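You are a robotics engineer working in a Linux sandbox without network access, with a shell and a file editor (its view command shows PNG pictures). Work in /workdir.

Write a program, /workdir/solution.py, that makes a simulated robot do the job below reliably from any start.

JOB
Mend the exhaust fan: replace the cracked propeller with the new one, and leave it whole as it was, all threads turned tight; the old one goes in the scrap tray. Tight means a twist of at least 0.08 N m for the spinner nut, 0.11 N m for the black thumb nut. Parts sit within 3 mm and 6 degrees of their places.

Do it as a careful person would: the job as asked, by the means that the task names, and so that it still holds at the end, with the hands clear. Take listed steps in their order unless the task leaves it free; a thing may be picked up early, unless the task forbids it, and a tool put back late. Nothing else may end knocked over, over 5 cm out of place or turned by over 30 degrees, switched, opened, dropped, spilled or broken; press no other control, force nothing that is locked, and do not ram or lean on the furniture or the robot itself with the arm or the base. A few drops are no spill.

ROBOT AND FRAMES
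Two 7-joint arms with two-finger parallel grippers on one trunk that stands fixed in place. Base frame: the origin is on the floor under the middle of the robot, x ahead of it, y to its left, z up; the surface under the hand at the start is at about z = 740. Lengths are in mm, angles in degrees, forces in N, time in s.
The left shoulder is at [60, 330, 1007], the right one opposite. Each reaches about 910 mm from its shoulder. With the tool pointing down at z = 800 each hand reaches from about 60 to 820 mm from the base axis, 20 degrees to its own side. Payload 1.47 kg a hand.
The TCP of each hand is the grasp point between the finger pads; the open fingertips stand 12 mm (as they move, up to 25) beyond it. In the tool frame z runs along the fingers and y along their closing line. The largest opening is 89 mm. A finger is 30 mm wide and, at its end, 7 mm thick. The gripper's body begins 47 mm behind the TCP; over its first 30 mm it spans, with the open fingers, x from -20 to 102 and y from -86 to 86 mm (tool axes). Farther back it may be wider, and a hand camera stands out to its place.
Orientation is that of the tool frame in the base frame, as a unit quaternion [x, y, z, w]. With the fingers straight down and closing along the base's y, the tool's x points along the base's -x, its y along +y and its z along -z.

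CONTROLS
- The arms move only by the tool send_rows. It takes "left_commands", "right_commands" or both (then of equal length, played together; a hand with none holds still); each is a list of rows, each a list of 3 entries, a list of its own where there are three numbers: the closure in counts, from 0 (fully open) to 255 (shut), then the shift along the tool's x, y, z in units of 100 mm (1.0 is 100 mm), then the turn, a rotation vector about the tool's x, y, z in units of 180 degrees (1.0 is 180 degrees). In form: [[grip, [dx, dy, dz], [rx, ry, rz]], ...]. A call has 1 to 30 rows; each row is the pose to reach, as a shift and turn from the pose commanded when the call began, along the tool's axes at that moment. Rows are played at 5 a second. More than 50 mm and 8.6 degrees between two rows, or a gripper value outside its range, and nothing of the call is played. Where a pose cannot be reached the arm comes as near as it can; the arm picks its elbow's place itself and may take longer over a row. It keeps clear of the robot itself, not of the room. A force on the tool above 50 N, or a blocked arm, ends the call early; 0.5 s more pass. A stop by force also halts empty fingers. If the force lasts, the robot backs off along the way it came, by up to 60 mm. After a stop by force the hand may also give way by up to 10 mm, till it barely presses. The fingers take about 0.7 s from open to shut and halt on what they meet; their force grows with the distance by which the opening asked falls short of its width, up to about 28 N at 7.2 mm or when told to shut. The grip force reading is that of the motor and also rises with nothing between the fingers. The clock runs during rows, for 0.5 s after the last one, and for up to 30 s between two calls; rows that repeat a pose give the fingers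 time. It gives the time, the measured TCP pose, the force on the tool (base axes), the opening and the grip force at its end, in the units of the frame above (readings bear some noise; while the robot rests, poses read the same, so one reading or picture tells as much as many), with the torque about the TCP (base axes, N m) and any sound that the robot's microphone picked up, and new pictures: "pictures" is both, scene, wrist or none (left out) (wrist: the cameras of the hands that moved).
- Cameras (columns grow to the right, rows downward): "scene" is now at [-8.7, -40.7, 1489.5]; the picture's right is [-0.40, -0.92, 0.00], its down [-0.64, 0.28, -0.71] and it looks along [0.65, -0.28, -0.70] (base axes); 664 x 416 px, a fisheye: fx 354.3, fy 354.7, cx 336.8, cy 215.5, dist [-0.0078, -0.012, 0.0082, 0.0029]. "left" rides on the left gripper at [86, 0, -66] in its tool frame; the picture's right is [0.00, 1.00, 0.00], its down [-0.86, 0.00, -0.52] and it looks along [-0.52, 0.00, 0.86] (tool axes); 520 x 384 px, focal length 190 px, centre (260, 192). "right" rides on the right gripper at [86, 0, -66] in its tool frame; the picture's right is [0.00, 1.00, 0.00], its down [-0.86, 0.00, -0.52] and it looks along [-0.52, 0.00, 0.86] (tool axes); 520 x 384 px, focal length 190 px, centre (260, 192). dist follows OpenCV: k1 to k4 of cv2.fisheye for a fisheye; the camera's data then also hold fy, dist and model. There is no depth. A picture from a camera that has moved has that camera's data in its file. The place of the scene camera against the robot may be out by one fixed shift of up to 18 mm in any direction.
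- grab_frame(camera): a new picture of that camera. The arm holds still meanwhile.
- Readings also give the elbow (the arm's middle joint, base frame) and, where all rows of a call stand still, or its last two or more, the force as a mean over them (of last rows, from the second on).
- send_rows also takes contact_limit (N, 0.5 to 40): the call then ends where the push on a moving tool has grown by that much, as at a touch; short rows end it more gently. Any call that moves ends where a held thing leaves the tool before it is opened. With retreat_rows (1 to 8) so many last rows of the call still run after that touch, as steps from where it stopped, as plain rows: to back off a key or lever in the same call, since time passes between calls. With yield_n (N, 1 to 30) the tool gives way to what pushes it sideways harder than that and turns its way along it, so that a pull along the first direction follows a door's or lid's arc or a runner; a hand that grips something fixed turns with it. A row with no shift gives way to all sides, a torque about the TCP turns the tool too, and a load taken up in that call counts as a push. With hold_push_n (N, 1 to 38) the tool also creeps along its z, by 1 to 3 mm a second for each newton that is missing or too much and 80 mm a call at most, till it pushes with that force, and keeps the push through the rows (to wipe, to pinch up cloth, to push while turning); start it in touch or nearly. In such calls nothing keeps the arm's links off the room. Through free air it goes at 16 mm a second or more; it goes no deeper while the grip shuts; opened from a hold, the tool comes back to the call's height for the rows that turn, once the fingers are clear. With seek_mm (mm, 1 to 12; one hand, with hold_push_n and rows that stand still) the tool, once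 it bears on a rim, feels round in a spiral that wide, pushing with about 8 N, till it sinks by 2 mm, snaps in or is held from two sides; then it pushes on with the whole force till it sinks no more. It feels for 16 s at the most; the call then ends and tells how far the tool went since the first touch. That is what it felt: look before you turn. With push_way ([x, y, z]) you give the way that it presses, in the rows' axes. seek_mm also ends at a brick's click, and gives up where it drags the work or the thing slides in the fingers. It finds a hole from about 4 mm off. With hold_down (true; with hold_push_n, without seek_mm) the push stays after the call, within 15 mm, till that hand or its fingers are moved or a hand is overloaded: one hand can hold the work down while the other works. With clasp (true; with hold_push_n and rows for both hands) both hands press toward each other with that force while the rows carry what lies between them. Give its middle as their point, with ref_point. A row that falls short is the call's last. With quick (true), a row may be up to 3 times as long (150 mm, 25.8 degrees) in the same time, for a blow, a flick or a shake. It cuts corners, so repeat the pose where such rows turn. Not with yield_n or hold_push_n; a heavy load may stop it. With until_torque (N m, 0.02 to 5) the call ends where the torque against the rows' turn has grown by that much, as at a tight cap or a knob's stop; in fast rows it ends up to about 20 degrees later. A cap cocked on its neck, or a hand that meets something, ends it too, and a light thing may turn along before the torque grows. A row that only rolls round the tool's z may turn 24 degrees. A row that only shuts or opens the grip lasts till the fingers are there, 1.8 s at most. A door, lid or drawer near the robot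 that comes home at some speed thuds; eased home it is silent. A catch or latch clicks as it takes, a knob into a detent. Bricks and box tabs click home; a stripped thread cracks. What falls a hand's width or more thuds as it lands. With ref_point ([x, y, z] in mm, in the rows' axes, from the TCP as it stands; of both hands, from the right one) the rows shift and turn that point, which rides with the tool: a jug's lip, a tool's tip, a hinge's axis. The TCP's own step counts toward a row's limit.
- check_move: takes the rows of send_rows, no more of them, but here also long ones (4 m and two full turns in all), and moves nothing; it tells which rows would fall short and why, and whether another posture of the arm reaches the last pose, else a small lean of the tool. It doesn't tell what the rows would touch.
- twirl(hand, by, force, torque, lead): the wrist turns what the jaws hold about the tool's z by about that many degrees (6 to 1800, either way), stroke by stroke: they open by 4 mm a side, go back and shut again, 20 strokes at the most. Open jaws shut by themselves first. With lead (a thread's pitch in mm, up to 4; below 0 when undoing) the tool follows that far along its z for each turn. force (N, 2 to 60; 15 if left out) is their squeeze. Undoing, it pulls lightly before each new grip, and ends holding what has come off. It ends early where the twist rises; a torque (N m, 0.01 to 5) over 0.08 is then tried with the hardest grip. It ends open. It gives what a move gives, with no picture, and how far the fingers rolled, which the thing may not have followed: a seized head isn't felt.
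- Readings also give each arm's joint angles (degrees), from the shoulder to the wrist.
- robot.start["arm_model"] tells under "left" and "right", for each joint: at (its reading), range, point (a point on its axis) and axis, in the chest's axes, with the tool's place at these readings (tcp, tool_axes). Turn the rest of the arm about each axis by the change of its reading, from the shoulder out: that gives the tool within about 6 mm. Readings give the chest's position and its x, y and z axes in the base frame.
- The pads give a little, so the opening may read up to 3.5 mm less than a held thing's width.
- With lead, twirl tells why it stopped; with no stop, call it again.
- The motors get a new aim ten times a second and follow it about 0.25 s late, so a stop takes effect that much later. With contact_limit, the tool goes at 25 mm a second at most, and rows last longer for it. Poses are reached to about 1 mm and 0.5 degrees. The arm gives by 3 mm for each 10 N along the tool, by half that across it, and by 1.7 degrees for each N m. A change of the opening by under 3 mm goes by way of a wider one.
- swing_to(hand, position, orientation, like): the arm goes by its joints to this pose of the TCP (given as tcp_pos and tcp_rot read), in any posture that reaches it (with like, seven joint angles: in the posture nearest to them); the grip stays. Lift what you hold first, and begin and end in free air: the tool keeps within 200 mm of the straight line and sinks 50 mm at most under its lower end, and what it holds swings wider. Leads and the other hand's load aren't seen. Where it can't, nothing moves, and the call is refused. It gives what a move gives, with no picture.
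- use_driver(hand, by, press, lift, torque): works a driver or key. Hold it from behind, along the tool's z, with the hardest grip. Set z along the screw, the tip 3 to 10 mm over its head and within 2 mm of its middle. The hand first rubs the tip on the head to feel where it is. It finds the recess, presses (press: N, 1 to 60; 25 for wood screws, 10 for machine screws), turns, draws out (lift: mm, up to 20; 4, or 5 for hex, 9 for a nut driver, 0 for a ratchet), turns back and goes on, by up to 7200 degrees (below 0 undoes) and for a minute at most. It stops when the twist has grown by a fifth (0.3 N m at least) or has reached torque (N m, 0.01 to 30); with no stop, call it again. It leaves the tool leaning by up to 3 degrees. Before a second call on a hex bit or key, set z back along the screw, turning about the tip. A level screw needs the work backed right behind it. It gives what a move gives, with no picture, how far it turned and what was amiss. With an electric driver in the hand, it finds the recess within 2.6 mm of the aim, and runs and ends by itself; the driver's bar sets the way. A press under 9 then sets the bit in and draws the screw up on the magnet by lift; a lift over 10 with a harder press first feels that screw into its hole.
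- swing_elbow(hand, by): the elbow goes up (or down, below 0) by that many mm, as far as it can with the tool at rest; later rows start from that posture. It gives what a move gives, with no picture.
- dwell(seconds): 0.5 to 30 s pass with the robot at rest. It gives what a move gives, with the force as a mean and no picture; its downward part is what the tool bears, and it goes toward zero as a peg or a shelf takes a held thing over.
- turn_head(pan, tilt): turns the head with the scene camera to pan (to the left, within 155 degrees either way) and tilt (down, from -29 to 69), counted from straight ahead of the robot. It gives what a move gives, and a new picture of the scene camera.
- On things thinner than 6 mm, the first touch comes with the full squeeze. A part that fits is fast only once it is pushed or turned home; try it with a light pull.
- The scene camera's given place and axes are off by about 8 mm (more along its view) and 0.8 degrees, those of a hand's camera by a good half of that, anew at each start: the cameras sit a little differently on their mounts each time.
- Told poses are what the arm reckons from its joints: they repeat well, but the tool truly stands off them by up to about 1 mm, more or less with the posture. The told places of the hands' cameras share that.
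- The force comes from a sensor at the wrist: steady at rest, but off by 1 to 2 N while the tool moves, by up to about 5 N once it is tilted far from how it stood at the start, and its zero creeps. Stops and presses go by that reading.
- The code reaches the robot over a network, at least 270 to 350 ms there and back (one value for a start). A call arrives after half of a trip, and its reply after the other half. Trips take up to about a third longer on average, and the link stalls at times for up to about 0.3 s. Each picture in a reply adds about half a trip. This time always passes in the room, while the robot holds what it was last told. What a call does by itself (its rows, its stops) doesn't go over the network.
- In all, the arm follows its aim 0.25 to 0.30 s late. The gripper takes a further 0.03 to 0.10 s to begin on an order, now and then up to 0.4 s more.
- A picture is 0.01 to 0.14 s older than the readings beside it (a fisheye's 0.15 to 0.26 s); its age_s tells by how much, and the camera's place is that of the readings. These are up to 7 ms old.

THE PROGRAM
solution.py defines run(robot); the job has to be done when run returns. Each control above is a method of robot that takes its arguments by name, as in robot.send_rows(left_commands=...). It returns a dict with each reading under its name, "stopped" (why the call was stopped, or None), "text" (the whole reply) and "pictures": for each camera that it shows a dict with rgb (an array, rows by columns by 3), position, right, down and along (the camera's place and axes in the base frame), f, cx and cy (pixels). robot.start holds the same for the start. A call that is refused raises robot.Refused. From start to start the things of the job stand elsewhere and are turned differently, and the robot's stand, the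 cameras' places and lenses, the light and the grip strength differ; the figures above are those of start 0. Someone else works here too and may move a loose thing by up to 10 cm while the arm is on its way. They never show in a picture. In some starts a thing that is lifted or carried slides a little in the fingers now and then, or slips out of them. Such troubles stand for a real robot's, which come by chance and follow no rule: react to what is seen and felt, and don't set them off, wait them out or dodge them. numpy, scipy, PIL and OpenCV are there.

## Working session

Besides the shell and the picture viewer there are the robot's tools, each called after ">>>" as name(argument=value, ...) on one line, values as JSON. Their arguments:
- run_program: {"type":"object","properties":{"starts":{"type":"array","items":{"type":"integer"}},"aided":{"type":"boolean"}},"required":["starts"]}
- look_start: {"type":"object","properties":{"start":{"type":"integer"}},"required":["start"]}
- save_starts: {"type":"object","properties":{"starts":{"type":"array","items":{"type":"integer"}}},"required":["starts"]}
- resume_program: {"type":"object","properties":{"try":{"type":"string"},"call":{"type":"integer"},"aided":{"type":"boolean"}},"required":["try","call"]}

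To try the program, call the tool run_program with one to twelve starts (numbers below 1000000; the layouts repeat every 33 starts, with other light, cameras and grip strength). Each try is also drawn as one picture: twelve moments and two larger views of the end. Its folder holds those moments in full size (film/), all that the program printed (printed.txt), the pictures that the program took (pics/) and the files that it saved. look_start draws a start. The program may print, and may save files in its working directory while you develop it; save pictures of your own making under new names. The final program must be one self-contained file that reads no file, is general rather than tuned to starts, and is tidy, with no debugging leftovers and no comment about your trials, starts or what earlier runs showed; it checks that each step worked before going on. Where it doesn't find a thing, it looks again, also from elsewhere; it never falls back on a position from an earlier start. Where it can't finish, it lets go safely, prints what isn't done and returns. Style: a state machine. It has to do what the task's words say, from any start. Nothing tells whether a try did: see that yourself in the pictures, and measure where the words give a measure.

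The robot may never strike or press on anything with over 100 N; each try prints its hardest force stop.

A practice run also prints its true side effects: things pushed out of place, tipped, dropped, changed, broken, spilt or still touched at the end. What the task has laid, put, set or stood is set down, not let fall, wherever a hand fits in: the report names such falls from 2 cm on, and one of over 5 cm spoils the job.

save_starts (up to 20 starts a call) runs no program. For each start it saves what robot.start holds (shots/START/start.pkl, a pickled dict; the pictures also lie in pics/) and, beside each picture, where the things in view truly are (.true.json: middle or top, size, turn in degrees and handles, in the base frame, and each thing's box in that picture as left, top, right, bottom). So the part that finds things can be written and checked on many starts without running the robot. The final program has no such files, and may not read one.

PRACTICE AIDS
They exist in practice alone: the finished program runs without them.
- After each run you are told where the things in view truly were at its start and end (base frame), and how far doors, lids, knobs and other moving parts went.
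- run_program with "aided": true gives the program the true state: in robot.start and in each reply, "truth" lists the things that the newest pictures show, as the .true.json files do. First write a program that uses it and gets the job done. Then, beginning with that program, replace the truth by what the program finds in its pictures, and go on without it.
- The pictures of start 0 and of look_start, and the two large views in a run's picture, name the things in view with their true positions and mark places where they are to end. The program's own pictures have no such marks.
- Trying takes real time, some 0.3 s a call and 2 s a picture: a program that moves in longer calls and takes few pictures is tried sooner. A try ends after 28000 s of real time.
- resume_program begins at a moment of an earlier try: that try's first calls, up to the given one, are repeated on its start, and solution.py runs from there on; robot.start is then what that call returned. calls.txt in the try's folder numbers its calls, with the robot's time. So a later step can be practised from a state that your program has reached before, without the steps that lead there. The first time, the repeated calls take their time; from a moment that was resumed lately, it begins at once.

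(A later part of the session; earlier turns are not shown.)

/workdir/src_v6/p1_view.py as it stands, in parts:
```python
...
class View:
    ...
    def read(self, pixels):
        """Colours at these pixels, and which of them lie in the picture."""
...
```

>>> run_program(starts=[130,131,132,133,134,135,136,137,138,139,140,141])

```text
start 130: the program ran to its end; ended at 1261 s after 400 calls; force stops 0; side effects: none; picture: runs/027_start130/film.png
truly, at the start (base frame, mm): new propeller middle [493.0, -266.0, 753.0], turned -160.0 degrees; small wire guard middle [650.0, -10.0, 817.0], turned -90.0 degrees; spinner nut middle [650.0, -10.0, 801.0], turned -90.0 degrees; black thumb nut middle [564.0, 76.0, 810.0], turned -90.0 degrees; black thumb nut middle [736.0, -96.0, 810.0], turned -90.0 degrees; cracked propeller middle [650.0, -10.0, 780.0], turned -90.0 degrees; scrap top [772.0, -250.0, 744.0], turned -90.0 degrees; exhaust fan middle [650.0, -10.0, 776.0], turned -90.0 degrees
truly, at the end (base frame, mm): new propeller middle [644.0, -16.0, 780.0], turned -179.0 degrees; small wire guard middle [644.0, -16.0, 817.0], turned -90.0 degrees; black thumb nut middle [559.0, 71.0, 810.0], turned 95.0 degrees; cracked propeller middle [772.0, -249.0, 757.0], turned -110.0 degrees; scrap top [772.0, -250.0, 744.0], turned -90.0 degrees; red cross screwdriver middle [500.0, -633.0, 811.0], turned -90.0 degrees; tool block middle [500.0, -635.0, 763.0], turned -90.0 degrees; yellow t-shirt middle [736.0, 401.0, 742.0], its own corners (two of the hem, then the upper outer ends) [[493.0, 551.0, 742.0], [517.0, 218.0, 742.0], [868.0, 157.0, 743.0], [833.0, 661.0, 743.0]], the middle of its top edge [938.0, 415.0, 742.0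], 100% lying open
Setback, trying to fit the new propeller: the new propeller does not go on
Setback, trying to put the guard back: the guard has shifted in the fingers
Setback, trying to tighten the thumb nuts: the thumb nut has left the fingers
The fan is mended.

start 131: the program ran to its end; ended at 1066 s after 339 calls; force stops 0; side effects: none; picture: runs/027_start131/film.png
truly, at the start (base frame, mm): new propeller middle [509.0, -155.0, 753.0], turned -27.0 degrees; small wire guard middle [650.0, 90.0, 817.0], turned -90.0 degrees; spinner nut middle [650.0, 90.0, 801.0], turned -90.0 degrees; black thumb nut middle [564.0, 176.0, 810.0], turned -90.0 degrees; black thumb nut middle [736.0, 4.0, 810.0], turned -90.0 degrees; cracked propeller middle [650.0, 90.0, 780.0], turned -90.0 degrees; scrap top [759.0, -153.0, 744.0], turned -91.0 degrees; red cross screwdriver middle [500.0, -533.0, 811.0], turned -90.0 degrees; exhaust fan middle [650.0, 90.0, 776.0], turned -90.0 degrees; scrap tray middle [759.0, -153.0, 752.0], turned -91.0 degrees; tool block middle [500.0, -535.0, 763.0], turned -90.0 degrees
truly, at the end (base frame, mm): new propeller middle [645.0, 89.0, 780.0], turned -2.0 degrees; small wire guard middle [644.0, 90.0, 817.0], turned -91.0 degrees; black thumb nut middle [560.0, 177.0, 810.0], turned 108.0 degrees; black thumb nut middle [728.0, 1.0, 810.0], turned -69.0 degrees; cracked propeller middle [759.0, -153.0, 757.0], turned -111.0 degrees; scrap top [759.0, -153.0, 744.0], turned -91.0 degrees; red cross screwdriver middle [500.0, -533.0, 811.0], turned -90.0 degrees; tool block middle [500.0, -535.0, 763.0], turned -90.0 degrees; pinion spindle middle [500.0, -630.0, 779.0], turned -90.0 degrees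; worm gear middle [590.0, -590.0, 745.0], turned -92.0 degrees; parts block middle [500.0, -665.0, 750.0], turned -90.0 degrees; large spur gear middle [500.0, -690.0, 774.0], turned -90.0 degrees; worm shaft middle [690.0, -590.0, 759.0], turned -90.0 degrees; shaft rest middle [690.0, -590.0, 750.0], turned -90.0 degrees; yellow t-shirt middle [736.0, 501.0, 742.0], its own corners (two of the hem, then the upper outer ends) [[493.0, 651.0, 742.0], [517.0, 318.0, 742.0], [868.0, 257.0, 743.0], [833.0, 761.0, 743.0]], the middle of its top edge [938.0, 515.0, 742.0], 100% lying open
Setback, trying to undo the thumb nuts: the thumb nut has left the fingers
The fan is mended.

start 132: the program ran to its end; ended at 878 s after 279 calls; force stops 0; side effects: none; picture: runs/027_start132/film.png
truly, at the start (base frame, mm): new propeller middle [419.0, -167.0, 753.0], turned -67.0 degrees; small wire guard middle [600.0, 140.0, 817.0], turned -90.0 degrees; spinner nut middle [600.0, 140.0, 801.0], turned -90.0 degrees; black thumb nut middle [514.0, 226.0, 810.0], turned -90.0 degrees; black thumb nut middle [686.0, 54.0, 810.0], turned -90.0 degrees; cracked propeller middle [600.0, 140.0, 780.0], turned -90.0 degrees; scrap top [703.0, -137.0, 744.0], turned -84.0 degrees; exhaust fan middle [600.0, 140.0, 776.0], turned -90.0 degrees
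truly, at the end (base frame, mm): new propeller middle [599.0, 141.0, 780.0], turned -91.0 degrees; small wire guard middle [599.0, 141.0, 817.0], turned -90.0 degrees; black thumb nut middle [514.0, 227.0, 810.0], turned 90.0 degrees; black thumb nut middle [684.0, 54.0, 810.0], turned 100.0 degrees; cracked propeller middle [704.0, -137.0, 757.0], turned -115.0 degrees; scrap top [703.0, -137.0, 744.0], turned -84.0 degrees; red cross screwdriver middle [450.0, -484.0, 811.0], turned -90.0 degrees; tool block middle [450.0, -485.0, 763.0], turned -90.0 degrees; pinion spindle middle [450.0, -580.0, 779.0], turned -90.0 degrees; worm gear middle [540.0, -540.0, 745.0], turned -92.0 degrees; parts block middle [450.0, -615.0, 750.0], turned -90.0 degrees; large spur gear middle [450.0, -640.0, 774.0], turned -90.0 degrees; worm shaft middle [640.0, -540.0, 759.0], turned -90.0 degrees; shaft rest middle [640.0, -540.0, 750.0], turned -90.0 degrees; exhaust fan middle [599.0, 141.0, 776.0], turned -90.0 degrees; lid screw middle [450.0, -730.0, 761.0], turned -90.0 degrees
The fan is mended.

start 133: the program ran to its end; ended at 997 s after 316 calls; force stops 0; side effects: none; picture: runs/027_start133/film.png
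truly, at the start (base frame, mm): new propeller middle [427.0, -68.0, 753.0], turned -156.0 degrees; small wire guard middle [650.0, 90.0, 817.0], turned -90.0 degrees; spinner nut middle [650.0, 90.0, 801.0], turned -90.0 degrees; black thumb nut middle [564.0, 176.0, 810.0], turned -90.0 degrees; black thumb nut middle [736.0, 4.0, 810.0], turned -90.0 degrees; cracked propeller middle [650.0, 90.0, 780.0], turned -90.0 degrees; scrap top [757.0, -138.0, 744.0], turned -89.0 degrees; exhaust fan middle [650.0, 90.0, 776.0], turned -90.0 degrees
truly, at the end (base frame, mm): new propeller middle [648.0, 91.0, 780.0], turned 176.0 degrees; small wire guard middle [648.0, 91.0, 817.0], turned -91.0 degrees; black thumb nut middle [563.0, 178.0, 810.0], turned 94.0 degrees; black thumb nut middle [732.0, 3.0, 810.0], turned -111.0 degrees; cracked propeller middle [757.0, -137.0, 757.0], turned -111.0 degrees; scrap top [757.0, -138.0, 744.0], turned -89.0 degrees; red cross screwdriver middle [500.0, -533.0, 811.0], turned -90.0 degrees; tool block middle [500.0, -535.0, 763.0], turned -90.0 degrees; pinion spindle middle [500.0, -630.0, 779.0], turned -90.0 degrees; worm gear middle [590.0, -590.0, 745.0], turned -92.0 degrees; parts block middle [500.0, -665.0, 750.0], turned -90.0 degrees; large spur gear middle [500.0, -690.0, 774.0], turned -90.0 degrees; worm shaft middle [690.0, -590.0, 759.0], turned -90.0 degrees; shaft rest middle [690.0, -590.0, 750.0], turned -90.0 degrees; yellow t-shirt middle [736.0, 501.0, 742.0], its own corners (two of the hem, then the upper outer ends) [[493.0, 651.0, 742.0], [517.0, 318.0, 742.0], [868.0, 257.0, 743.0], [833.0, 761.0, 743.0]], the middle of its top edge [938.0, 515.0, 742.0], 100% lying open
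The fan is mended.

start 134: the program ran to its end; ended at 885 s after 282 calls; force stops 0; side effects: none; picture: runs/027_start134/film.png
truly, at the start (base frame, mm): new propeller middle [433.0, -251.0, 753.0], turned -135.0 degrees; small wire guard middle [600.0, 40.0, 817.0], turned -90.0 degrees; spinner nut middle [600.0, 40.0, 801.0], turned -90.0 degrees; black thumb nut middle [514.0, 126.0, 810.0], turned -90.0 degrees; black thumb nut middle [686.0, -46.0, 810.0], turned -90.0 degrees; cracked propeller middle [600.0, 40.0, 780.0], turned -90.0 degrees; scrap top [674.0, -192.0, 744.0], turned 84.0 degrees; exhaust fan middle [600.0, 40.0, 776.0], turned -90.0 degrees; scrap tray middle [674.0, -192.0, 752.0], turned 84.0 degrees; red cross screwdriver middle [450.0, -584.0, 811.0], turned -90.0 degrees
truly, at the end (base frame, mm): new propeller middle [599.0, 40.0, 780.0], turned -89.0 degrees; small wire guard middle [599.0, 41.0, 817.0], turned -90.0 degrees; black thumb nut middle [513.0, 126.0, 810.0], turned 93.0 degrees; black thumb nut middle [684.0, -46.0, 810.0], turned 95.0 degrees; cracked propeller middle [673.0, -192.0, 757.0], turned -112.0 degrees; scrap top [674.0, -192.0, 744.0], turned 84.0 degrees; red cross screwdriver middle [450.0, -584.0, 811.0], turned -90.0 degrees; tool block middle [450.0, -585.0, 763.0], turned -90.0 degrees; pinion spindle middle [450.0, -680.0, 779.0], turned -90.0 degrees; worm gear middle [540.0, -640.0, 745.0], turned -92.0 degrees; yellow t-shirt middle [686.0, 451.0, 742.0], its own corners (two of the hem, then the upper outer ends) [[443.0, 601.0, 742.0], [467.0, 268.0, 742.0], [818.0, 207.0, 743.0], [783.0, 711.0, 743.0]], the middle of its top edge [888.0, 465.0, 742.0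], 100% lying open; parts block middle [450.0, -715.0, 750.0], turned -90.0 degrees; large spur gear middle [450.0, -740.0, 774.0], turned -90.0 degrees; worm shaft middle [640.0, -640.0, 759.0], turned -90.0 degrees; shaft rest middle [640.0, -640.0, 750.0], turned -90.0 degrees; scrap tray middle [674.0, -192.0, 752.0], turned 84.0 degrees
The fan is mended.

start 135: the program ran to its end; ended at 1013 s after 324 calls; force stops 0; side effects: none; picture: runs/027_start135/film.png
truly, at the start (base frame, mm): new propeller middle [486.0, -160.0, 753.0], turned -79.0 degrees; small wire guard middle [600.0, 90.0, 817.0], turned -90.0 degrees; spinner nut middle [600.0, 90.0, 801.0], turned -90.0 degrees; black thumb nut middle [514.0, 176.0, 810.0], turned -90.0 degrees; black thumb nut middle [686.0, 4.0, 810.0], turned -90.0 degrees; cracked propeller middle [600.0, 90.0, 780.0], turned -90.0 degrees; scrap top [716.0, -206.0, 744.0], turned -94.0 degrees; exhaust fan middle [600.0, 90.0, 776.0], turned -90.0 degrees; yellow t-shirt middle [686.0, 501.0, 742.0], its own corners (two of the hem, then the upper outer ends) [[443.0, 651.0, 742.0], [467.0, 318.0, 742.0], [818.0, 257.0, 743.0], [783.0, 761.0, 743.0]], the middle of its top edge [888.0, 515.0, 742.0], 100% lying open
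truly, at the end (base frame, mm): new propeller middle [595.0, 93.0, 780.0], turned -91.0 degrees; small wire guard middle [595.0, 92.0, 817.0], turned -91.0 degrees; black thumb nut middle [511.0, 180.0, 810.0], turned 110.0 degrees; black thumb nut middle [680.0, 5.0, 810.0], turned -15.0 degrees; cracked propeller middle [715.0, -205.0, 757.0], turned -121.0 degrees; scrap top [716.0, -206.0, 744.0], turned -94.0 degrees; red cross screwdriver middle [450.0, -534.0, 811.0], turned -90.0 degrees; tool block middle [450.0, -535.0, 763.0], turned -90.0 degrees; pinion spindle middle [450.0, -630.0, 779.0], turned -90.0 degrees; worm gear middle [540.0, -590.0, 745.0], turned -92.0 degrees; parts block middle [450.0, -665.0, 750.0], turned -90.0 degrees; large spur gear middle [450.0, -690.0, 774.0], turned -90.0 degrees; worm shaft middle [640.0, -590.0, 759.0], turned -90.0 degrees; yellow t-shirt middle [686.0, 501.0, 742.0], its own corners (two of the hem, then the upper outer ends) [[443.0, 651.0, 742.0], [467.0, 318.0, 742.0], [818.0, 257.0, 743.0], [783.0, 761.0, 743.0]], the middle of its top edge [888.0, 515.0, 742.0], 100% lying open; shaft rest middle [640.0, -590.0, 750.0], turned -90.0 degrees; exhaust fan middle [595.0, 93.0, 776.0], turned -91.0 degrees
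Setback, trying to put the cracked propeller in the scrap tray: the cracked propeller has left the fingers
The fan is mended.

start 136: the program ran to its end; ended at 1086 s after 353 calls; force stops 0; side effects: none; picture: runs/027_start136/film.png
truly, at the start (base frame, mm): new propeller middle [418.0, -132.0, 753.0], turned -97.0 degrees; small wire guard middle [650.0, 90.0, 817.0], turned -90.0 degrees; spinner nut middle [650.0, 90.0, 801.0], turned -90.0 degrees; black thumb nut middle [564.0, 176.0, 810.0], turned -90.0 degrees; cracked propeller middle [650.0, 90.0, 780.0], turned -90.0 degrees; scrap top [755.0, -188.0, 744.0], turned -85.0 degrees; exhaust fan middle [650.0, 90.0, 776.0], turned -90.0 degrees; red cross screwdriver middle [500.0, -533.0, 811.0], turned -90.0 degrees; scrap tray middle [755.0, -188.0, 752.0], turned -85.0 degrees; tool block middle [500.0, -535.0, 763.0], turned -90.0 degrees
truly, at the end (base frame, mm): new propeller middle [647.0, 92.0, 780.0], turned -90.0 degrees; small wire guard middle [647.0, 92.0, 817.0], turned -91.0 degrees; black thumb nut middle [562.0, 179.0, 810.0], turned 108.0 degrees; black thumb nut middle [732.0, 5.0, 810.0], turned -22.0 degrees; cracked propeller middle [755.0, -187.0, 757.0], turned -118.0 degrees; scrap top [755.0, -188.0, 744.0], turned -85.0 degrees; red cross screwdriver middle [500.0, -533.0, 811.0], turned -90.0 degrees; tool block middle [500.0, -535.0, 763.0], turned -90.0 degrees; worm gear middle [590.0, -590.0, 745.0], turned -92.0 degrees; parts block middle [500.0, -665.0, 750.0], turned -90.0 degrees; large spur gear middle [500.0, -690.0, 774.0], turned -90.0 degrees; worm shaft middle [690.0, -590.0, 759.0], turned -90.0 degrees; shaft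 rest middle [690.0, -590.0, 750.0], turned -90.0 degrees; yellow t-shirt middle [736.0, 501.0, 742.0], its own corners (two of the hem, then the upper outer ends) [[493.0, 651.0, 742.0], [517.0, 318.0, 742.0], [868.0, 257.0, 742.0], [833.0, 761.0, 743.0]], the middle of its top edge [938.0, 515.0, 742.0], 100% lying open
Setback, trying to put the cracked propeller in the scrap tray: the cracked propeller has left the fingers
The fan is mended.

start 137: the program ran to its end; ended at 979 s after 309 calls; force stops 0; side effects: none; picture: runs/027_start137/film.png
truly, at the start (base frame, mm): new propeller middle [486.0, -168.0, 753.0], turned 120.0 degrees; small wire guard middle [650.0, 90.0, 817.0], turned -90.0 degrees; spinner nut middle [650.0, 90.0, 801.0], turned -90.0 degrees; black thumb nut middle [564.0, 176.0, 810.0], turned -90.0 degrees; black thumb nut middle [736.0, 4.0, 810.0], turned -90.0 degrees; cracked propeller middle [650.0, 90.0, 780.0], turned -90.0 degrees; scrap top [742.0, -210.0, 744.0], turned -93.0 degrees; exhaust fan middle [650.0, 90.0, 776.0], turned -90.0 degrees; red cross screwdriver middle [500.0, -533.0, 811.0], turned -90.0 degrees
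truly, at the end (base frame, mm): new propeller middle [646.0, 93.0, 780.0], turned 90.0 degrees; small wire guard middle [646.0, 93.0, 817.0], turned -91.0 degrees; black thumb nut middle [561.0, 180.0, 810.0], turned 100.0 degrees; black thumb nut middle [730.0, 5.0, 810.0], turned -10.0 degrees; cracked propeller middle [743.0, -210.0, 757.0], turned -116.0 degrees; scrap top [742.0, -210.0, 744.0], turned -93.0 degrees; red cross screwdriver middle [500.0, -533.0, 811.0], turned -90.0 degrees; tool block middle [500.0, -535.0, 763.0], turned -90.0 degrees; pinion spindle middle [500.0, -630.0, 779.0], turned -90.0 degrees; worm gear middle [590.0, -590.0, 745.0], turned -92.0 degrees; parts block middle [500.0, -665.0, 750.0], turned -90.0 degrees; large spur gear middle [500.0, -690.0, 774.0], turned -90.0 degrees; worm shaft middle [690.0, -590.0, 759.0], turned -90.0 degrees; shaft rest middle [690.0, -590.0, 750.0], turned -90.0 degrees; yellow t-shirt middle [736.0, 501.0, 742.0], its own corners (two of the hem, then the upper outer ends) [[493.0, 651.0, 742.0], [517.0, 318.0, 742.0], [868.0, 257.0, 743.0], [833.0, 761.0, 743.0]], the middle of its top edge [938.0, 515.0, 742.0], 100% lying open
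The fan is mended.

start 138: the program ran to its end; ended at 911 s after 291 calls; force stops 0; side effects: none; picture: runs/027_start138/film.png
truly, at the start (base frame, mm): new propeller middle [362.0, -107.0, 753.0], turned -76.0 degrees; small wire guard middle [600.0, 140.0, 817.0], turned -90.0 degrees; spinner nut middle [600.0, 140.0, 801.0], turned -90.0 degrees; black thumb nut middle [514.0, 226.0, 810.0], turned -90.0 degrees; black thumb nut middle [686.0, 54.0, 810.0], turned -90.0 degrees; cracked propeller middle [600.0, 140.0, 780.0], turned -90.0 degrees; scrap top [730.0, -132.0, 744.0], turned -90.0 degrees; exhaust fan middle [600.0, 140.0, 776.0], turned -90.0 degrees; scrap tray middle [730.0, -132.0, 752.0], turned -90.0 degrees; red cross screwdriver middle [450.0, -484.0, 811.0], turned -90.0 degrees; tool block middle [450.0, -485.0, 763.0], turned -90.0 degrees
truly, at the end (base frame, mm): new propeller middle [598.0, 141.0, 780.0], turned -91.0 degrees; small wire guard middle [599.0, 140.0, 817.0], turned -91.0 degrees; black thumb nut middle [513.0, 228.0, 810.0], turned 88.0 degrees; black thumb nut middle [683.0, 54.0, 810.0], turned 100.0 degrees; cracked propeller middle [730.0, -131.0, 757.0], turned -115.0 degrees; scrap top [730.0, -132.0, 744.0], turned -90.0 degrees; red cross screwdriver middle [450.0, -484.0, 811.0], turned -90.0 degrees; tool block middle [450.0, -485.0, 763.0], turned -90.0 degrees; pinion spindle middle [450.0, -580.0, 779.0], turned -90.0 degrees; worm gear middle [540.0, -540.0, 745.0], turned -92.0 degrees; parts block middle [450.0, -615.0, 750.0], turned -90.0 degrees; large spur gear middle [450.0, -640.0, 774.0], turned -90.0 degrees; worm shaft middle [640.0, -541.0, 759.0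], turned -90.0 degrees; shaft rest middle [640.0, -540.0, 750.0], turned -90.0 degrees; exhaust fan middle [598.0, 141.0, 776.0], turned -91.0 degrees; lid screw middle [450.0, -730.0, 761.0], turned -90.0 degrees
The fan is mended.

start 139: the program ran to its end; ended at 1024 s after 322 calls; force stops 0; side effects: none; picture: runs/027_start139/film.png
truly, at the start (base frame, mm): new propeller middle [426.0, -34.0, 753.0], turned -83.0 degrees; small wire guard middle [650.0, 90.0, 817.0], turned -90.0 degrees; spinner nut middle [650.0, 90.0, 801.0], turned -90.0 degrees; black thumb nut middle [564.0, 176.0, 810.0], turned -90.0 degrees; cracked propeller middle [650.0, 90.0, 780.0], turned -90.0 degrees; scrap top [728.0, -170.0, 744.0], turned -77.0 degrees; exhaust fan middle [650.0, 90.0, 776.0], turned -90.0 degrees; red cross screwdriver middle [500.0, -533.0, 811.0], turned -90.0 degrees; scrap tray middle [728.0, -170.0, 752.0], turned -77.0 degrees
truly, at the end (base frame, mm): new propeller middle [647.0, 91.0, 780.0], turned -94.0 degrees; small wire guard middle [647.0, 90.0, 817.0], turned -91.0 degrees; black thumb nut middle [562.0, 177.0, 810.0], turned 93.0 degrees; black thumb nut middle [732.0, 4.0, 810.0], turned -10.0 degrees; cracked propeller middle [729.0, -169.0, 757.0], turned -114.0 degrees; scrap top [728.0, -170.0, 744.0], turned -77.0 degrees; red cross screwdriver middle [500.0, -533.0, 811.0], turned -90.0 degrees; tool block middle [500.0, -535.0, 763.0], turned -90.0 degrees; pinion spindle middle [500.0, -630.0, 779.0], turned -90.0 degrees; worm gear middle [590.0, -590.0, 745.0], turned -92.0 degrees; parts block middle [500.0, -665.0, 750.0], turned -90.0 degrees; large spur gear middle [500.0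, -690.0, 774.0], turned -90.0 degrees; worm shaft middle [690.0, -590.0, 759.0], turned -90.0 degrees; shaft rest middle [690.0, -590.0, 750.0], turned -90.0 degrees; yellow t-shirt middle [736.0, 501.0, 742.0], its own corners (two of the hem, then the upper outer ends) [[493.0, 651.0, 742.0], [517.0, 318.0, 742.0], [868.0, 257.0, 743.0], [833.0, 761.0, 743.0]], the middle of its top edge [938.0, 515.0, 742.0], 100% lying open
Setback, trying to put the cracked propeller in the scrap tray: the cracked propeller has left the fingers
The fan is mended.

start 140: the program ran to its end; ended at 1038 s after 338 calls; force stops 0; side effects: none; picture: runs/027_start140/film.png
truly, at the start (base frame, mm): new propeller middle [401.0, -193.0, 753.0], turned 24.0 degrees; small wire guard middle [600.0, 40.0, 817.0], turned -90.0 degrees; spinner nut middle [600.0, 40.0, 801.0], turned -90.0 degrees; black thumb nut middle [514.0, 126.0, 810.0], turned -90.0 degrees; black thumb nut middle [686.0, -46.0, 810.0], turned -90.0 degrees; cracked propeller middle [600.0, 40.0, 780.0], turned -90.0 degrees; scrap top [696.0, -231.0, 744.0], turned -84.0 degrees; red cross screwdriver middle [450.0, -584.0, 811.0], turned -90.0 degrees; scrap tray middle [696.0, -231.0, 752.0], turned -84.0 degrees; exhaust fan middle [600.0, 40.0, 776.0], turned -90.0 degrees; tool block middle [450.0, -585.0, 763.0], turned -90.0 degrees
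truly, at the end (base frame, mm): new propeller middle [598.0, 41.0, 780.0], turned 0.0 degrees; small wire guard middle [598.0, 41.0, 817.0], turned -89.0 degrees; black thumb nut middle [511.0, 126.0, 810.0], turned 95.0 degrees; black thumb nut middle [689.0, -9.0, 808.0], turned 80.0 degrees; cracked propeller middle [697.0, -231.0, 757.0], turned -116.0 degrees; scrap top [696.0, -231.0, 744.0], turned -84.0 degrees; red cross screwdriver middle [450.0, -584.0, 811.0], turned -90.0 degrees; tool block middle [450.0, -585.0, 763.0], turned -90.0 degrees; pinion spindle middle [450.0, -680.0, 779.0], turned -90.0 degrees; worm gear middle [540.0, -640.0, 745.0], turned -92.0 degrees; yellow t-shirt middle [686.0, 451.0, 742.0], its own corners (two of the hem, then the upper outer ends) [[443.0, 601.0, 742.0], [467.0, 268.0, 742.0], [818.0, 207.0, 743.0], [783.0, 711.0, 743.0]], the middle of its top edge [888.0, 465.0, 742.0], 100% lying open; parts block middle [450.0, -715.0, 750.0], turned -90.0 degrees; large spur gear middle [450.0, -740.0, 774.0], turned -90.0 degrees; shaft rest middle [640.0, -640.0, 750.0], turned -90.0 degrees; scrap tray middle [696.0, -231.0, 752.0], turned -84.0 degrees
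Setback, trying to tighten the thumb nuts: the fingers do not have the thumb nut
Setback, trying to tighten the thumb nuts: the fingers do not have the thumb nut
Setback, trying to tighten the thumb nuts: the fingers do not have the thumb nut
Setback, trying to tighten the thumb nuts: the fingers do not have the thumb nut
Setback, trying to tighten the thumb nuts: the fingers do not have the thumb nut
Setback, trying to tighten the thumb nuts: the fingers do not have the thumb nut
Setback, trying to tighten the thumb nuts: the fingers do not have the thumb nut
Setback, trying to tighten the thumb nuts: the fingers do not have the thumb nut
Setback, trying to tighten the thumb nuts: the right hand did not get there: stopped in row 3 (right hand): the held thing left the tool; the commanded pose is now the measured one
Setback, trying to tighten the thumb nuts: the fingers do not have the thumb nut
Setback, trying to tighten the thumb nuts: the fingers do not have the thumb nut
Not done: tighten the thumb nuts; check the mended fan

start 141: the program ran to its end; ended at 1108 s after 357 calls; force stops 0; side effects: none; picture: runs/027_start141/film.png
truly, at the start (base frame, mm): new propeller middle [526.0, -297.0, 753.0], turned 174.0 degrees; small wire guard middle [650.0, -10.0, 817.0], turned -90.0 degrees; spinner nut middle [650.0, -10.0, 801.0], turned -90.0 degrees; black thumb nut middle [564.0, 76.0, 810.0], turned -90.0 degrees; black thumb nut middle [736.0, -96.0, 810.0], turned -90.0 degrees; cracked propeller middle [650.0, -10.0, 780.0], turned -90.0 degrees; scrap top [772.0, -250.0, 744.0], turned -90.0 degrees; exhaust fan middle [650.0, -10.0, 776.0], turned -90.0 degrees
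truly, at the end (base frame, mm): new propeller middle [650.0, -12.0, 780.0], turned -179.0 degrees; small wire guard middle [650.0, -12.0, 817.0], turned -91.0 degrees; spinner nut middle [650.0, -12.0, 801.0], turned 130.0 degrees; black thumb nut middle [566.0, 75.0, 810.0], turned 92.0 degrees; cracked propeller middle [772.0, -250.0, 757.0], turned -108.0 degrees; scrap top [772.0, -250.0, 744.0], turned -90.0 degrees; red cross screwdriver middle [500.0, -633.0, 811.0], turned -90.0 degrees; tool block middle [500.0, -635.0, 763.0], turned -90.0 degrees; yellow t-shirt middle [736.0, 401.0, 742.0], its own corners (two of the hem, then the upper outer ends) [[493.0, 551.0, 742.0], [517.0, 218.0, 742.0], [868.0, 157.0, 743.0], [833.0, 661.0, 743.0]], the middle of its top edge [938.0, 415.0, 742.0], 100% lying open
The fan is mended.
```

```bash
cd /workdir && ls runs/027_start140 && wc -l runs/027_start140/calls.txt && sed -n 262,312p runs/027_start140/calls.txt | cut -c1-260; ls runs/027_start140/pics | tail -40 | tr '\n' ' '
```

```text
calls.txt
film
film.png
pics
printed.txt
solution.py
338 runs/027_start140/calls.txt
262 828.9 s send_rows
263 830.8 s send_rows
264 832.7 s send_rows
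265 835.6 s send_rows
266 838.2 s swing_to
267 843.5 s send_rows
268 846.0 s send_rows
269 847.5 s send_rows
270 851.0 s send_rows
271 852.9 s send_rows
272 854.6 s send_rows
273 857.5 s send_rows
274 860.1 s swing_to
275 865.4 s send_rows
276 867.9 s send_rows
277 869.4 s send_rows
278 872.9 s send_rows
279 874.8 s send_rows
280 876.6 s send_rows
281 879.5 s send_rows
282 882.1 s swing_to
283 887.4 s send_rows
284 889.9 s send_rows
285 891.5 s send_rows
286 895.0 s send_rows
287 897.0 s send_rows
288 898.8 s send_rows
289 901.6 s send_rows
290 904.2 s swing_to
291 909.5 s send_rows
292 912.0 s send_rows
293 913.5 s send_rows
294 917.0 s send_rows
295 918.9 s send_rows
296 920.8 s send_rows
297 923.7 s send_rows
298 926.3 s swing_to
299 931.6 s send_rows
300 934.1 s send_rows
301 935.7 s send_rows
302 939.2 s send_rows
303 941.3 s send_rows
304 943.0 s send_rows
305 945.9 s send_rows
306 948.5 s swing_to
307 953.8 s send_rows
308 956.3 s send_rows
309 957.9 s send_rows
310 961.4 s send_rows
311 963.3 s send_rows
312 965.2 s send_rows
237_left.json 237_left.png 238_left.json 238_left.png 239_left.json 239_left.png 240_left.json 240_left.png 246_left.json 246_left.png 286_right.json 286_right.png 287_right.json 287_right.png 288_right.json 288_right.png 289_right.json 289_right.png 294_right.json 294_right.png 307_right.json 307_right.png 316_right.json 316_right.png 324_right.json 324_right.png 333_right.json 333_right.png 341_right.json 341_right.png 350_right.json 350_right.png 358_right.json 358_right.png 367_right.json 367_right.png 375_right.json 375_right.png 383_right.json 383_right.png 
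```

View /workdir/runs/027_start140/film.png

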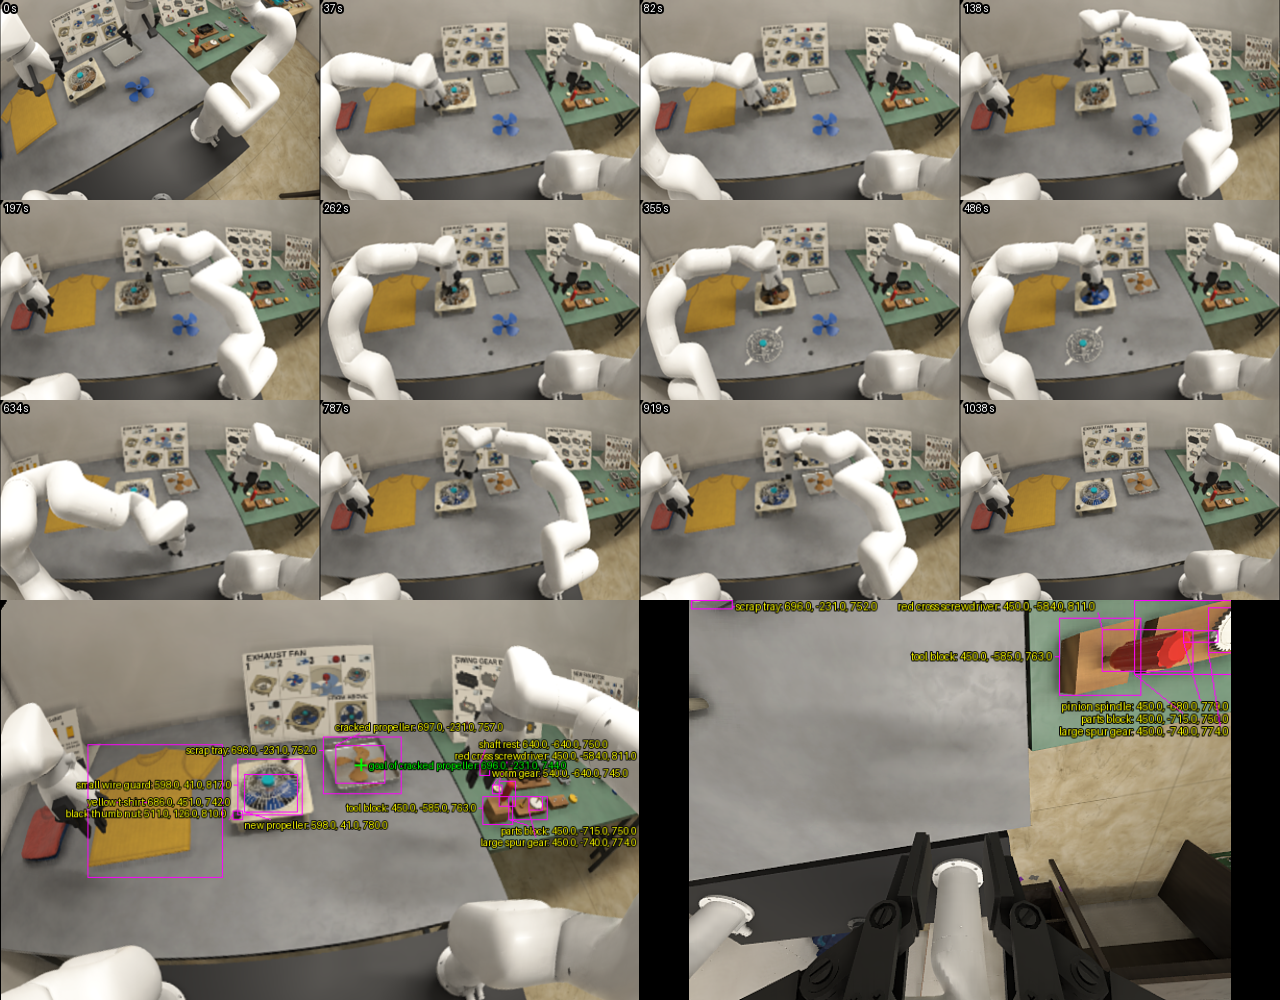

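```bash
cd /workdir && sed -n 238,266p runs/027_start140/calls.txt | tr '\n' ';'; cat mont.py | head -30; python3 - <<'EOF'
from PIL import Image
import json
fs = ['289','294','307','316']
ims = [Image.open(f'/workdir/runs/027_start140/pics/{f}_right.png') for f in fs]
W,H = ims[0].size
m = Image.new('RGB',(2*W,2*H))
for i,im in enumerate(ims): m.paste(im,((i%2)*W,(i//2)*H))
m.save('/workdir/v/m140.png')
print(open('/workdir/runs/027_start140/pics/294_right.json').read()[:600])
EOF
```

```text
238 755.3 s swing_to;239 759.9 s send_rows;240 762.5 s send_rows;241 765.9 s send_rows;242 769.0 s send_rows;243 770.7 s send_rows;244 774.0 s send_rows;245 775.7 s send_rows;246 777.6 s send_rows;247 782.3 s send_rows;248 787.0 s send_rows;249 789.7 s send_rows;250 791.7 s send_rows;251 796.6 s send_rows;252 798.1 s send_rows;253 801.9 s send_rows;254 803.8 s send_rows;255 808.8 s send_rows;256 810.6 s send_rows;257 813.5 s send_rows;258 816.1 s swing_to;259 821.4 s send_rows;260 823.9 s send_rows;261 825.4 s send_rows;262 828.9 s send_rows;263 830.8 s send_rows;264 832.7 s send_rows;265 835.6 s send_rows;266 838.2 s swing_to;import sys,cv2,numpy as np,glob,os
# usage: mont.py out scale cols rot files...
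out,sc,cols,rot=sys.argv[1],float(sys.argv[2]),int(sys.argv[3]),int(sys.argv[4])
ims=[]
for f in sys.argv[5:]:
    crop=None
    if '@' in f:
        f,c=f.split('@'); crop=[int(x) for x in c.split(',')]
    im=cv2.imread(f)
    if crop: im=im[crop[1]:crop[3],crop[0]:crop[2]]
    if rot: im=im[::-1,::-1]
    im=cv2.resize(im,None,fx=sc,fy=sc,interpolation=cv2.INTER_CUBIC if sc>=1 else cv2.INTER_AREA)
    cv2.putText(im,os.path.basename(f)[:-4],(4,16),0,0.55,(0,0,255),2)
    ims.append(im)
H=max(i.shape[0] for i in ims);W=max(i.shape[1] for i in ims)
ims=[np.pad(i,((0,H-i.shape[0]),(0,W-i.shape[1]),(0,0))) for i in ims]
while len(ims)%cols: ims.append(ims[0]*0)
cv2.imwrite(out,np.vstack([np.hstack(ims[i:i+cols]) for i in range(0,len(ims),cols)]))
{"position": [761.7, -8.0, 929.2], "right": [0.4148, -0.9099, 0.0014], "down": [-0.7801, -0.355, 0.5153], "along": [-0.4684, -0.2149, -0.857], "f": 189.7, "cx": 260.0, "cy": 192.0, "age_s": 0.074}
```

View /workdir/v/m140.png

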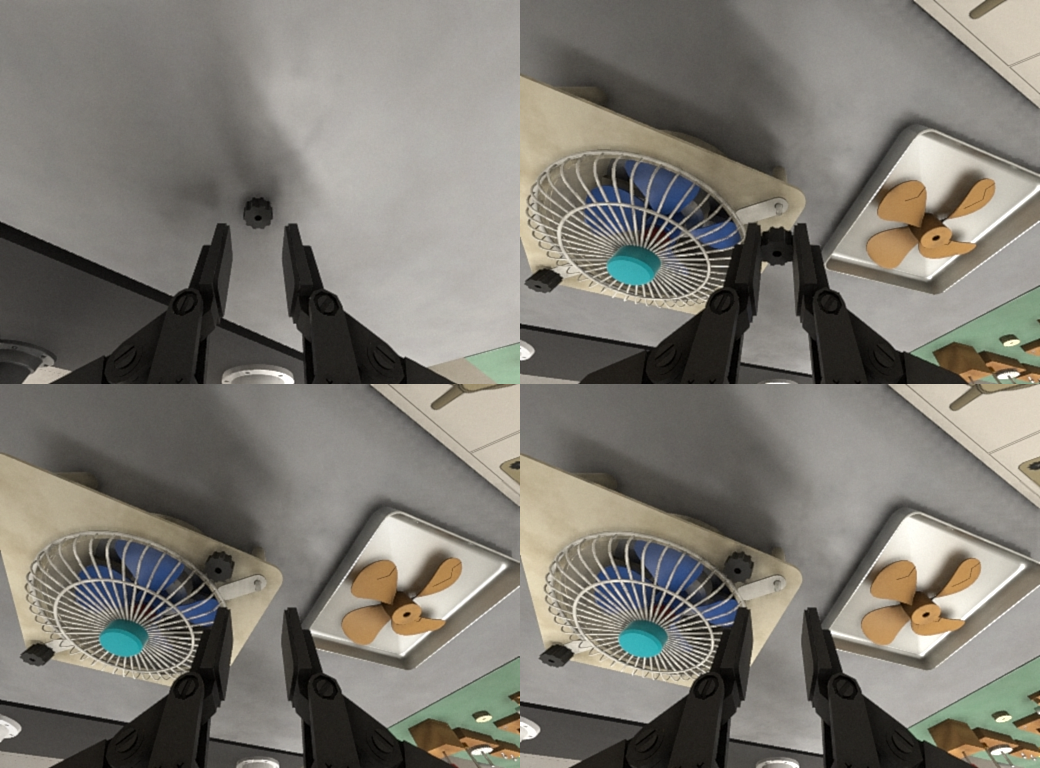

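```bash
cd /workdir && cat devlog.py; echo ------; cat ex12.py | head -90; echo -----; cat build.py
```

```text
# ===== development logging (not part of the final program)
import pickle, sys, traceback, time as _time
_LOG = open('log.txt', 'w')
_N = {'calls': 0, 'clock': 0.0}
def L(*a):
    print(f"{_N['calls']:4d} {_N['clock']:6.1f}", *a, file=_LOG); _LOG.flush()
def _r(x, n=1):
    if isinstance(x, Spot): return f"({_r(x.point, n)} {_r(x.yaw)}" + ('' if x.upright else ' ax' + _r(x.axis, 2)) + ')'
    if isinstance(x, Pose): return f"<{_r(x.tip, n)} {x.yaw:.1f} {x.lean:.0f}>"
    if isinstance(x, np.ndarray): return '[' + ' '.join(f'{v:.{n}f}' for v in x.ravel()) + ']'
    if isinstance(x, (Kind,)): return x.name
    if isinstance(x, Part): return x.kind.name + ('' if x.stud is None else str(x.stud))
    if isinstance(x, Arm): return x.name
    if isinstance(x, float): return f'{x:.2f}'
    if isinstance(x, (tuple, list)): return '(' + ','.join(_r(v, n) for v in x[:4]) + ')'
    if isinstance(x, View): return 'view'
    if callable(x): return 'f'
    return str(x)
_SHORT = {'black thumb nut': 'nut', 'small wire guard': 'guard', 'spinner nut': 'spin', 'cracked propeller': 'old', 'new propeller': 'new', 'exhaust fan': 'fan', 'scrap': 'tray'}
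class _Robot:
    def __init__(s, r): s._r = r; s.start = r.start; s.Refused = r.Refused
    def __getattr__(s, name):
        f = getattr(s._r, name)
        def g(**kw):
            _N['calls'] += 1
            try: r = f(**kw)
            except s.Refused as e:
                L('REFUSED', name, e); raise
            _N['clock'] = r.get('clock', _N['clock'])
            if r.get('pictures') and r.get('truth'):
                L('    truth', '; '.join(f"{_SHORT.get(t['name'], t['name'])} {' '.join('%g' % v for v in t.get('centre', t.get('top')))} y{t.get('yaw')}" + (f" TILT{t['tilt']}" if t.get('tilt') else '') for t in r['truth'] if t['name'] in _SHORT))
            if name == 'check_move': L(name, r['text'][:150].replace('\n', ' '))
            elif name != 'send_rows': L(name, [l for l in r['text'].split('\n') if not l.startswith(('clock', 'left_', 'right_', 'chest', 'head'))][:2] if name != 'turn_head' else '')
            return r
        return g
_play = Arm.play
def _logged_play(s, steps, may_fall_short=False, **o):
    if len(steps) > 30: return _play(s, steps, may_fall_short, **o)
    who = sys._getframe(1).f_code.co_name
    if who == '_dropping_play': who = sys._getframe(2).f_code.co_name
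    try: return _play(s, steps, may_fall_short, **o)
    finally:
        r, h = s.reply, s.name
        extra = [l for l in r['text'].split('\n') if not l.startswith(('clock', 'left_', 'right_', 'chest', 'head', 'pict')) and 'joints allow' not in l]
        m = s.measured(steps[-1][1])
        L(f"  {who} {h[0]} n{len(steps)} {_r(m)} e{_r(m.tip - steps[-1][1].tip)} F{_r(np.array(r[h + '_wrist_force']))} Tz{s.twist:.3f} w{s.opening} J1/7={r[h + '_joint angles'][0]:.0f}/{r[h + '_joint angles'][6]:.0f}", str(extra).replace('; the commanded pose is now the measured one', '') if extra else '')
Arm.play = _logged_play
_VIEWS = {}
_look = Arm.look
def _logged_look(s, *p):
    v = _look(s, *p)
    _VIEWS[_N['calls']] = dict(arm=s.name, position=v.position, axes=v.axes, told=(v.told_position, v.told_axes), grey=v.grey, pose=(s.pose.tip, s.pose.yaw, s.pose.lean), tcp=(s.position, s.rotation.as_quat()), truth=s.reply.get('truth'), hold=s.hold and (s.hold.part.kind.name, s.hold.hang, s.hold.twist))
    pickle.dump(_VIEWS, open('views.pkl', 'wb'))
    return v
Arm.look = _logged_look
def _wrap_fn(name):
    f = globals()[name]
    def g(*a, **k):
        r = f(*a, **k); L(f"    {name}({', '.join(_r(x) for x in a[1:])}) -> {_r(r, 2)}"); return r
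    globals()[name] = g
for _n in ('find_fan', 'find_part', 'fit_tray', 'nut_share', 'calibrate', 'find_tray', 'spot_tray', 'free_place', 'blade_yaw', 'fit_tabs'): _wrap_fn(_n)
_fit_part = fit_part
def fit_part(view, kind, foot, *a):
    r = _fit_part(view, kind, foot, *a)
    who = sys._getframe(1).f_code.co_name
    if who not in ('<listcomp>', 'find_part'): L(f"    fit_part[{who}]({kind.name}, {_r(foot)}) -> {None if r is None else _r((r - foot)[:2], 2)}")
    return r
_share = View.share
def _logged_share(s, colour, points):
    r = _share(s, colour, points)
    if colour is blue: L('    blue', _r(r))
    return r
View.share = _logged_share
def _wrap_m(name):
    f = getattr(Job, name)
    def g(s, *a, **k):
        L(f"{name.upper()} {' '.join(_r(x) for x in a)}")
        try:
            r = f(s, *a, **k)
            if name in ('best_grip', 'search'): L('   ->', _r(r))
            return r
        except Exception as e:
            if not getattr(e, 'seen', False):
                e.seen = True; L('TROUBLE', name, repr(e))
                if not isinstance(e, Trouble): L(traceback.format_exc())
            raise
    setattr(Job, name, g)
for _n in list(Job.__dict__):
    if _n in ('survey', 'nuts_off', 'guard_off', 'spinner_off', 'scrap', 'propeller_on', 'spinner_on', 'guard_on', 'nuts_on', 'inspect', 'unscrew', 'pick', 'set_down', 'offer', 'start_thread', 'run_down', 'grasp', 'search', 'measure', 'fetch', 'best_grip', 'clear_duct', 'discard', 'recover', 'retrieve', 'abandon', 'tighten', 'take_off'): _wrap_m(_n)
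_run = run
def run(robot):
    try: _run(_Robot(robot))
    except Exception as e: L(traceback.format_exc()); print('CRASH', repr(e)[:200])
    print('calls', _N['calls'], 'clock', _N['clock'])
------

# ===== experiment: staged troubles (practice only)
_S = {'done': set()}
def once(k):
    if k in _S['done']: return False
    _S['done'].add(k); L('STAGED', k); return True
_init = Job.__init__
def _init2(s, robot):
    _init(s, robot); _S['job'] = s
Job.__init__ = _init2
def _drop(arm, tip):
    arm.move(replace(arm.pose, tip=tip))
    arm.play([(arm.hold.part.kind.open_grip, arm.pose)] * 4 + [(SHUT, arm.pose.raised(20))] * 4)
_let_go = Job.let_go
def let_go(s, arm, place):
    part = arm.hold.part
    if part is s.guard and place is Place.TABLE and once('under'):
        up = arm.pose.raised(18)
        goal = replace(up, tip=at(s.fan.point + [-181, -30, 0], up.tip[2]), yaw=arm.nearest_yaw(up.tip, 45, 180))
        arm.move(up, up.turned_to(goal.yaw), goal); arm.feel(up.tip[2] - 25, creep=12)
        _S['moved'] = True
    if part is s.guard and place is Place.FAN and once('beside'):
        up = arm.pose.raised(16)
        arm.move(up, up.shifted(12 * unit(s.fan.yaw + 90))); arm.feel(up.tip[2] - 20, creep=12)
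    return _let_go(s, arm, place)
Job.let_go = let_go
_set_down = Job.set_down
def set_down(s, arm, point, place):
    try: return _set_down(s, arm, point, place)
    except Trouble:
        if not _S.pop('moved', False): raise
        s.guard.place = Place.TABLE
Job.set_down = set_down
_discard = Job.discard
def discard(s, arm):
    if once('old'): _drop(arm, at(s.fan.point + [22, -30, 0], 865))
    return _discard(s, arm)
Job.discard = discard
_put_aside = Job.put_aside
def put_aside(s, arm, place=Place.TABLE):
    if arm.hold.part is s.nuts[0] and once('nut'):
        arm.move(arm.pose.at_height(848)); _drop(arm, at(s.fan.point + [-45, 38, 0], 840))
    return _put_aside(s, arm, place)
Job.put_aside = put_aside
-----
import glob,sys
src=''.join(open(f).read() for f in sorted(glob.glob('/workdir/src/p*.py')))
open('/workdir/core.py','w').write(src)
if len(sys.argv)>1:
    extra=''.join(open(f).read() for f in sys.argv[1:] if f!='final')
    open('/workdir/solution.py','w').write(src+extra)
```

```bash
cd /workdir && cat > solution.py <<'EOF'
def run(robot):
    s = robot.start
    print(s["text"])
    r = robot.grab_frame(camera="right")
EOF
python3 mont.py v/m140b.png 4 2 0 runs/027_start140/pics/294_right.png@210,190,310,290 runs/027_start140/pics/246_left.png@210,190,310,290
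```

```text
(no output)
```

>>> resume_program(try="027_start140", call=250, aided=true)

```text
start 140: the program ran to its end; ended at 792 s after 1 calls; force stops 0; side effects: vf nut1 is still touched; picture: runs/028_start140/film.png
truly, at the start (base frame, mm): new propeller middle [401.0, -193.0, 753.0], turned 24.0 degrees; small wire guard middle [600.0, 40.0, 817.0], turned -90.0 degrees; spinner nut middle [600.0, 40.0, 801.0], turned -90.0 degrees; black thumb nut middle [514.0, 126.0, 810.0], turned -90.0 degrees; black thumb nut middle [686.0, -46.0, 810.0], turned -90.0 degrees; cracked propeller middle [600.0, 40.0, 780.0], turned -90.0 degrees; scrap top [696.0, -231.0, 744.0], turned -84.0 degrees; red cross screwdriver middle [450.0, -584.0, 811.0], turned -90.0 degrees; scrap tray middle [696.0, -231.0, 752.0], turned -84.0 degrees; exhaust fan middle [600.0, 40.0, 776.0], turned -90.0 degrees; tool block middle [450.0, -585.0, 763.0], turned -90.0 degrees
truly, at the end (base frame, mm): new propeller middle [597.0, 42.0, 780.0], turned 0.0 degrees; small wire guard middle [597.0, 42.0, 817.0], turned -89.0 degrees; black thumb nut middle [511.0, 127.0, 810.0], turned 94.0 degrees; black thumb nut middle [685.0, -44.0, 818.0], turned 127.0 degrees; cracked propeller middle [697.0, -231.0, 757.0], turned -116.0 degrees; scrap top [696.0, -231.0, 744.0], turned -84.0 degrees; exhaust fan middle [597.0, 42.0, 776.0], turned -90.0 degrees; scrap tray middle [696.0, -231.0, 752.0], turned -84.0 degrees; leaflet middle [937.0, -115.0, 873.0], turned -92.0 degrees; yellow t-shirt middle [686.0, 451.0, 742.0], its own corners (two of the hem, then the upper outer ends) [[443.0, 601.0, 742.0], [467.0, 268.0, 742.0], [818.0, 207.0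, 743.0], [783.0, 711.0, 743.0]], the middle of its top edge [888.0, 465.0, 742.0], 100% lying open
clock: 791.7
left_tcp_pos: [380.3, 400.1, 1000.3]
left_tcp_rot: [0.994, 0.109, 0.0, -0.001]
left_wrist_force: [0.5, 1.2, -0.2]
left_wrist_torque: [-0.18, 0.06, 0.02]
left_gripper_width: 31.2
left_grasp_force: 0.0
left_joint angles: [-12.0, -29.1, -0.2, 138.7, -0.3, 70.5, 0.4]
left_elbow: [-34.9, 310.0, 1287.9]
right_tcp_pos: [683.5, -44.2, 837.1]
right_tcp_rot: [0.313, 0.95, 0.001, 0.0]
right_wrist_force: [-2.9, 0.0, -1.1]
right_wrist_torque: [0.01, 0.04, 0.01]
right_gripper_width: 20.0
right_grasp_force: 27.6
right_joint angles: [6.9, 56.8, 33.6, 59.6, -29.3, 71.0, -106.4]
right_elbow: [324.0, -269.0, 1131.0]
right joints allow a turn about the tool's z of: [300.0, -70.0]
chest position: [-0.3, -0.1, 1007.1]
chest axes: [[1.0, 0.0, 0.0], [0.0, 1.0, 0.0], [0.0, 0.0, 1.0]]
head pan, tilt: [-8.1, 51.9]
stopped in row 6 (right hand): the force on the tool changed by as much as was asked; the commanded pose now lies on the row's line, as far along as the tool got
```

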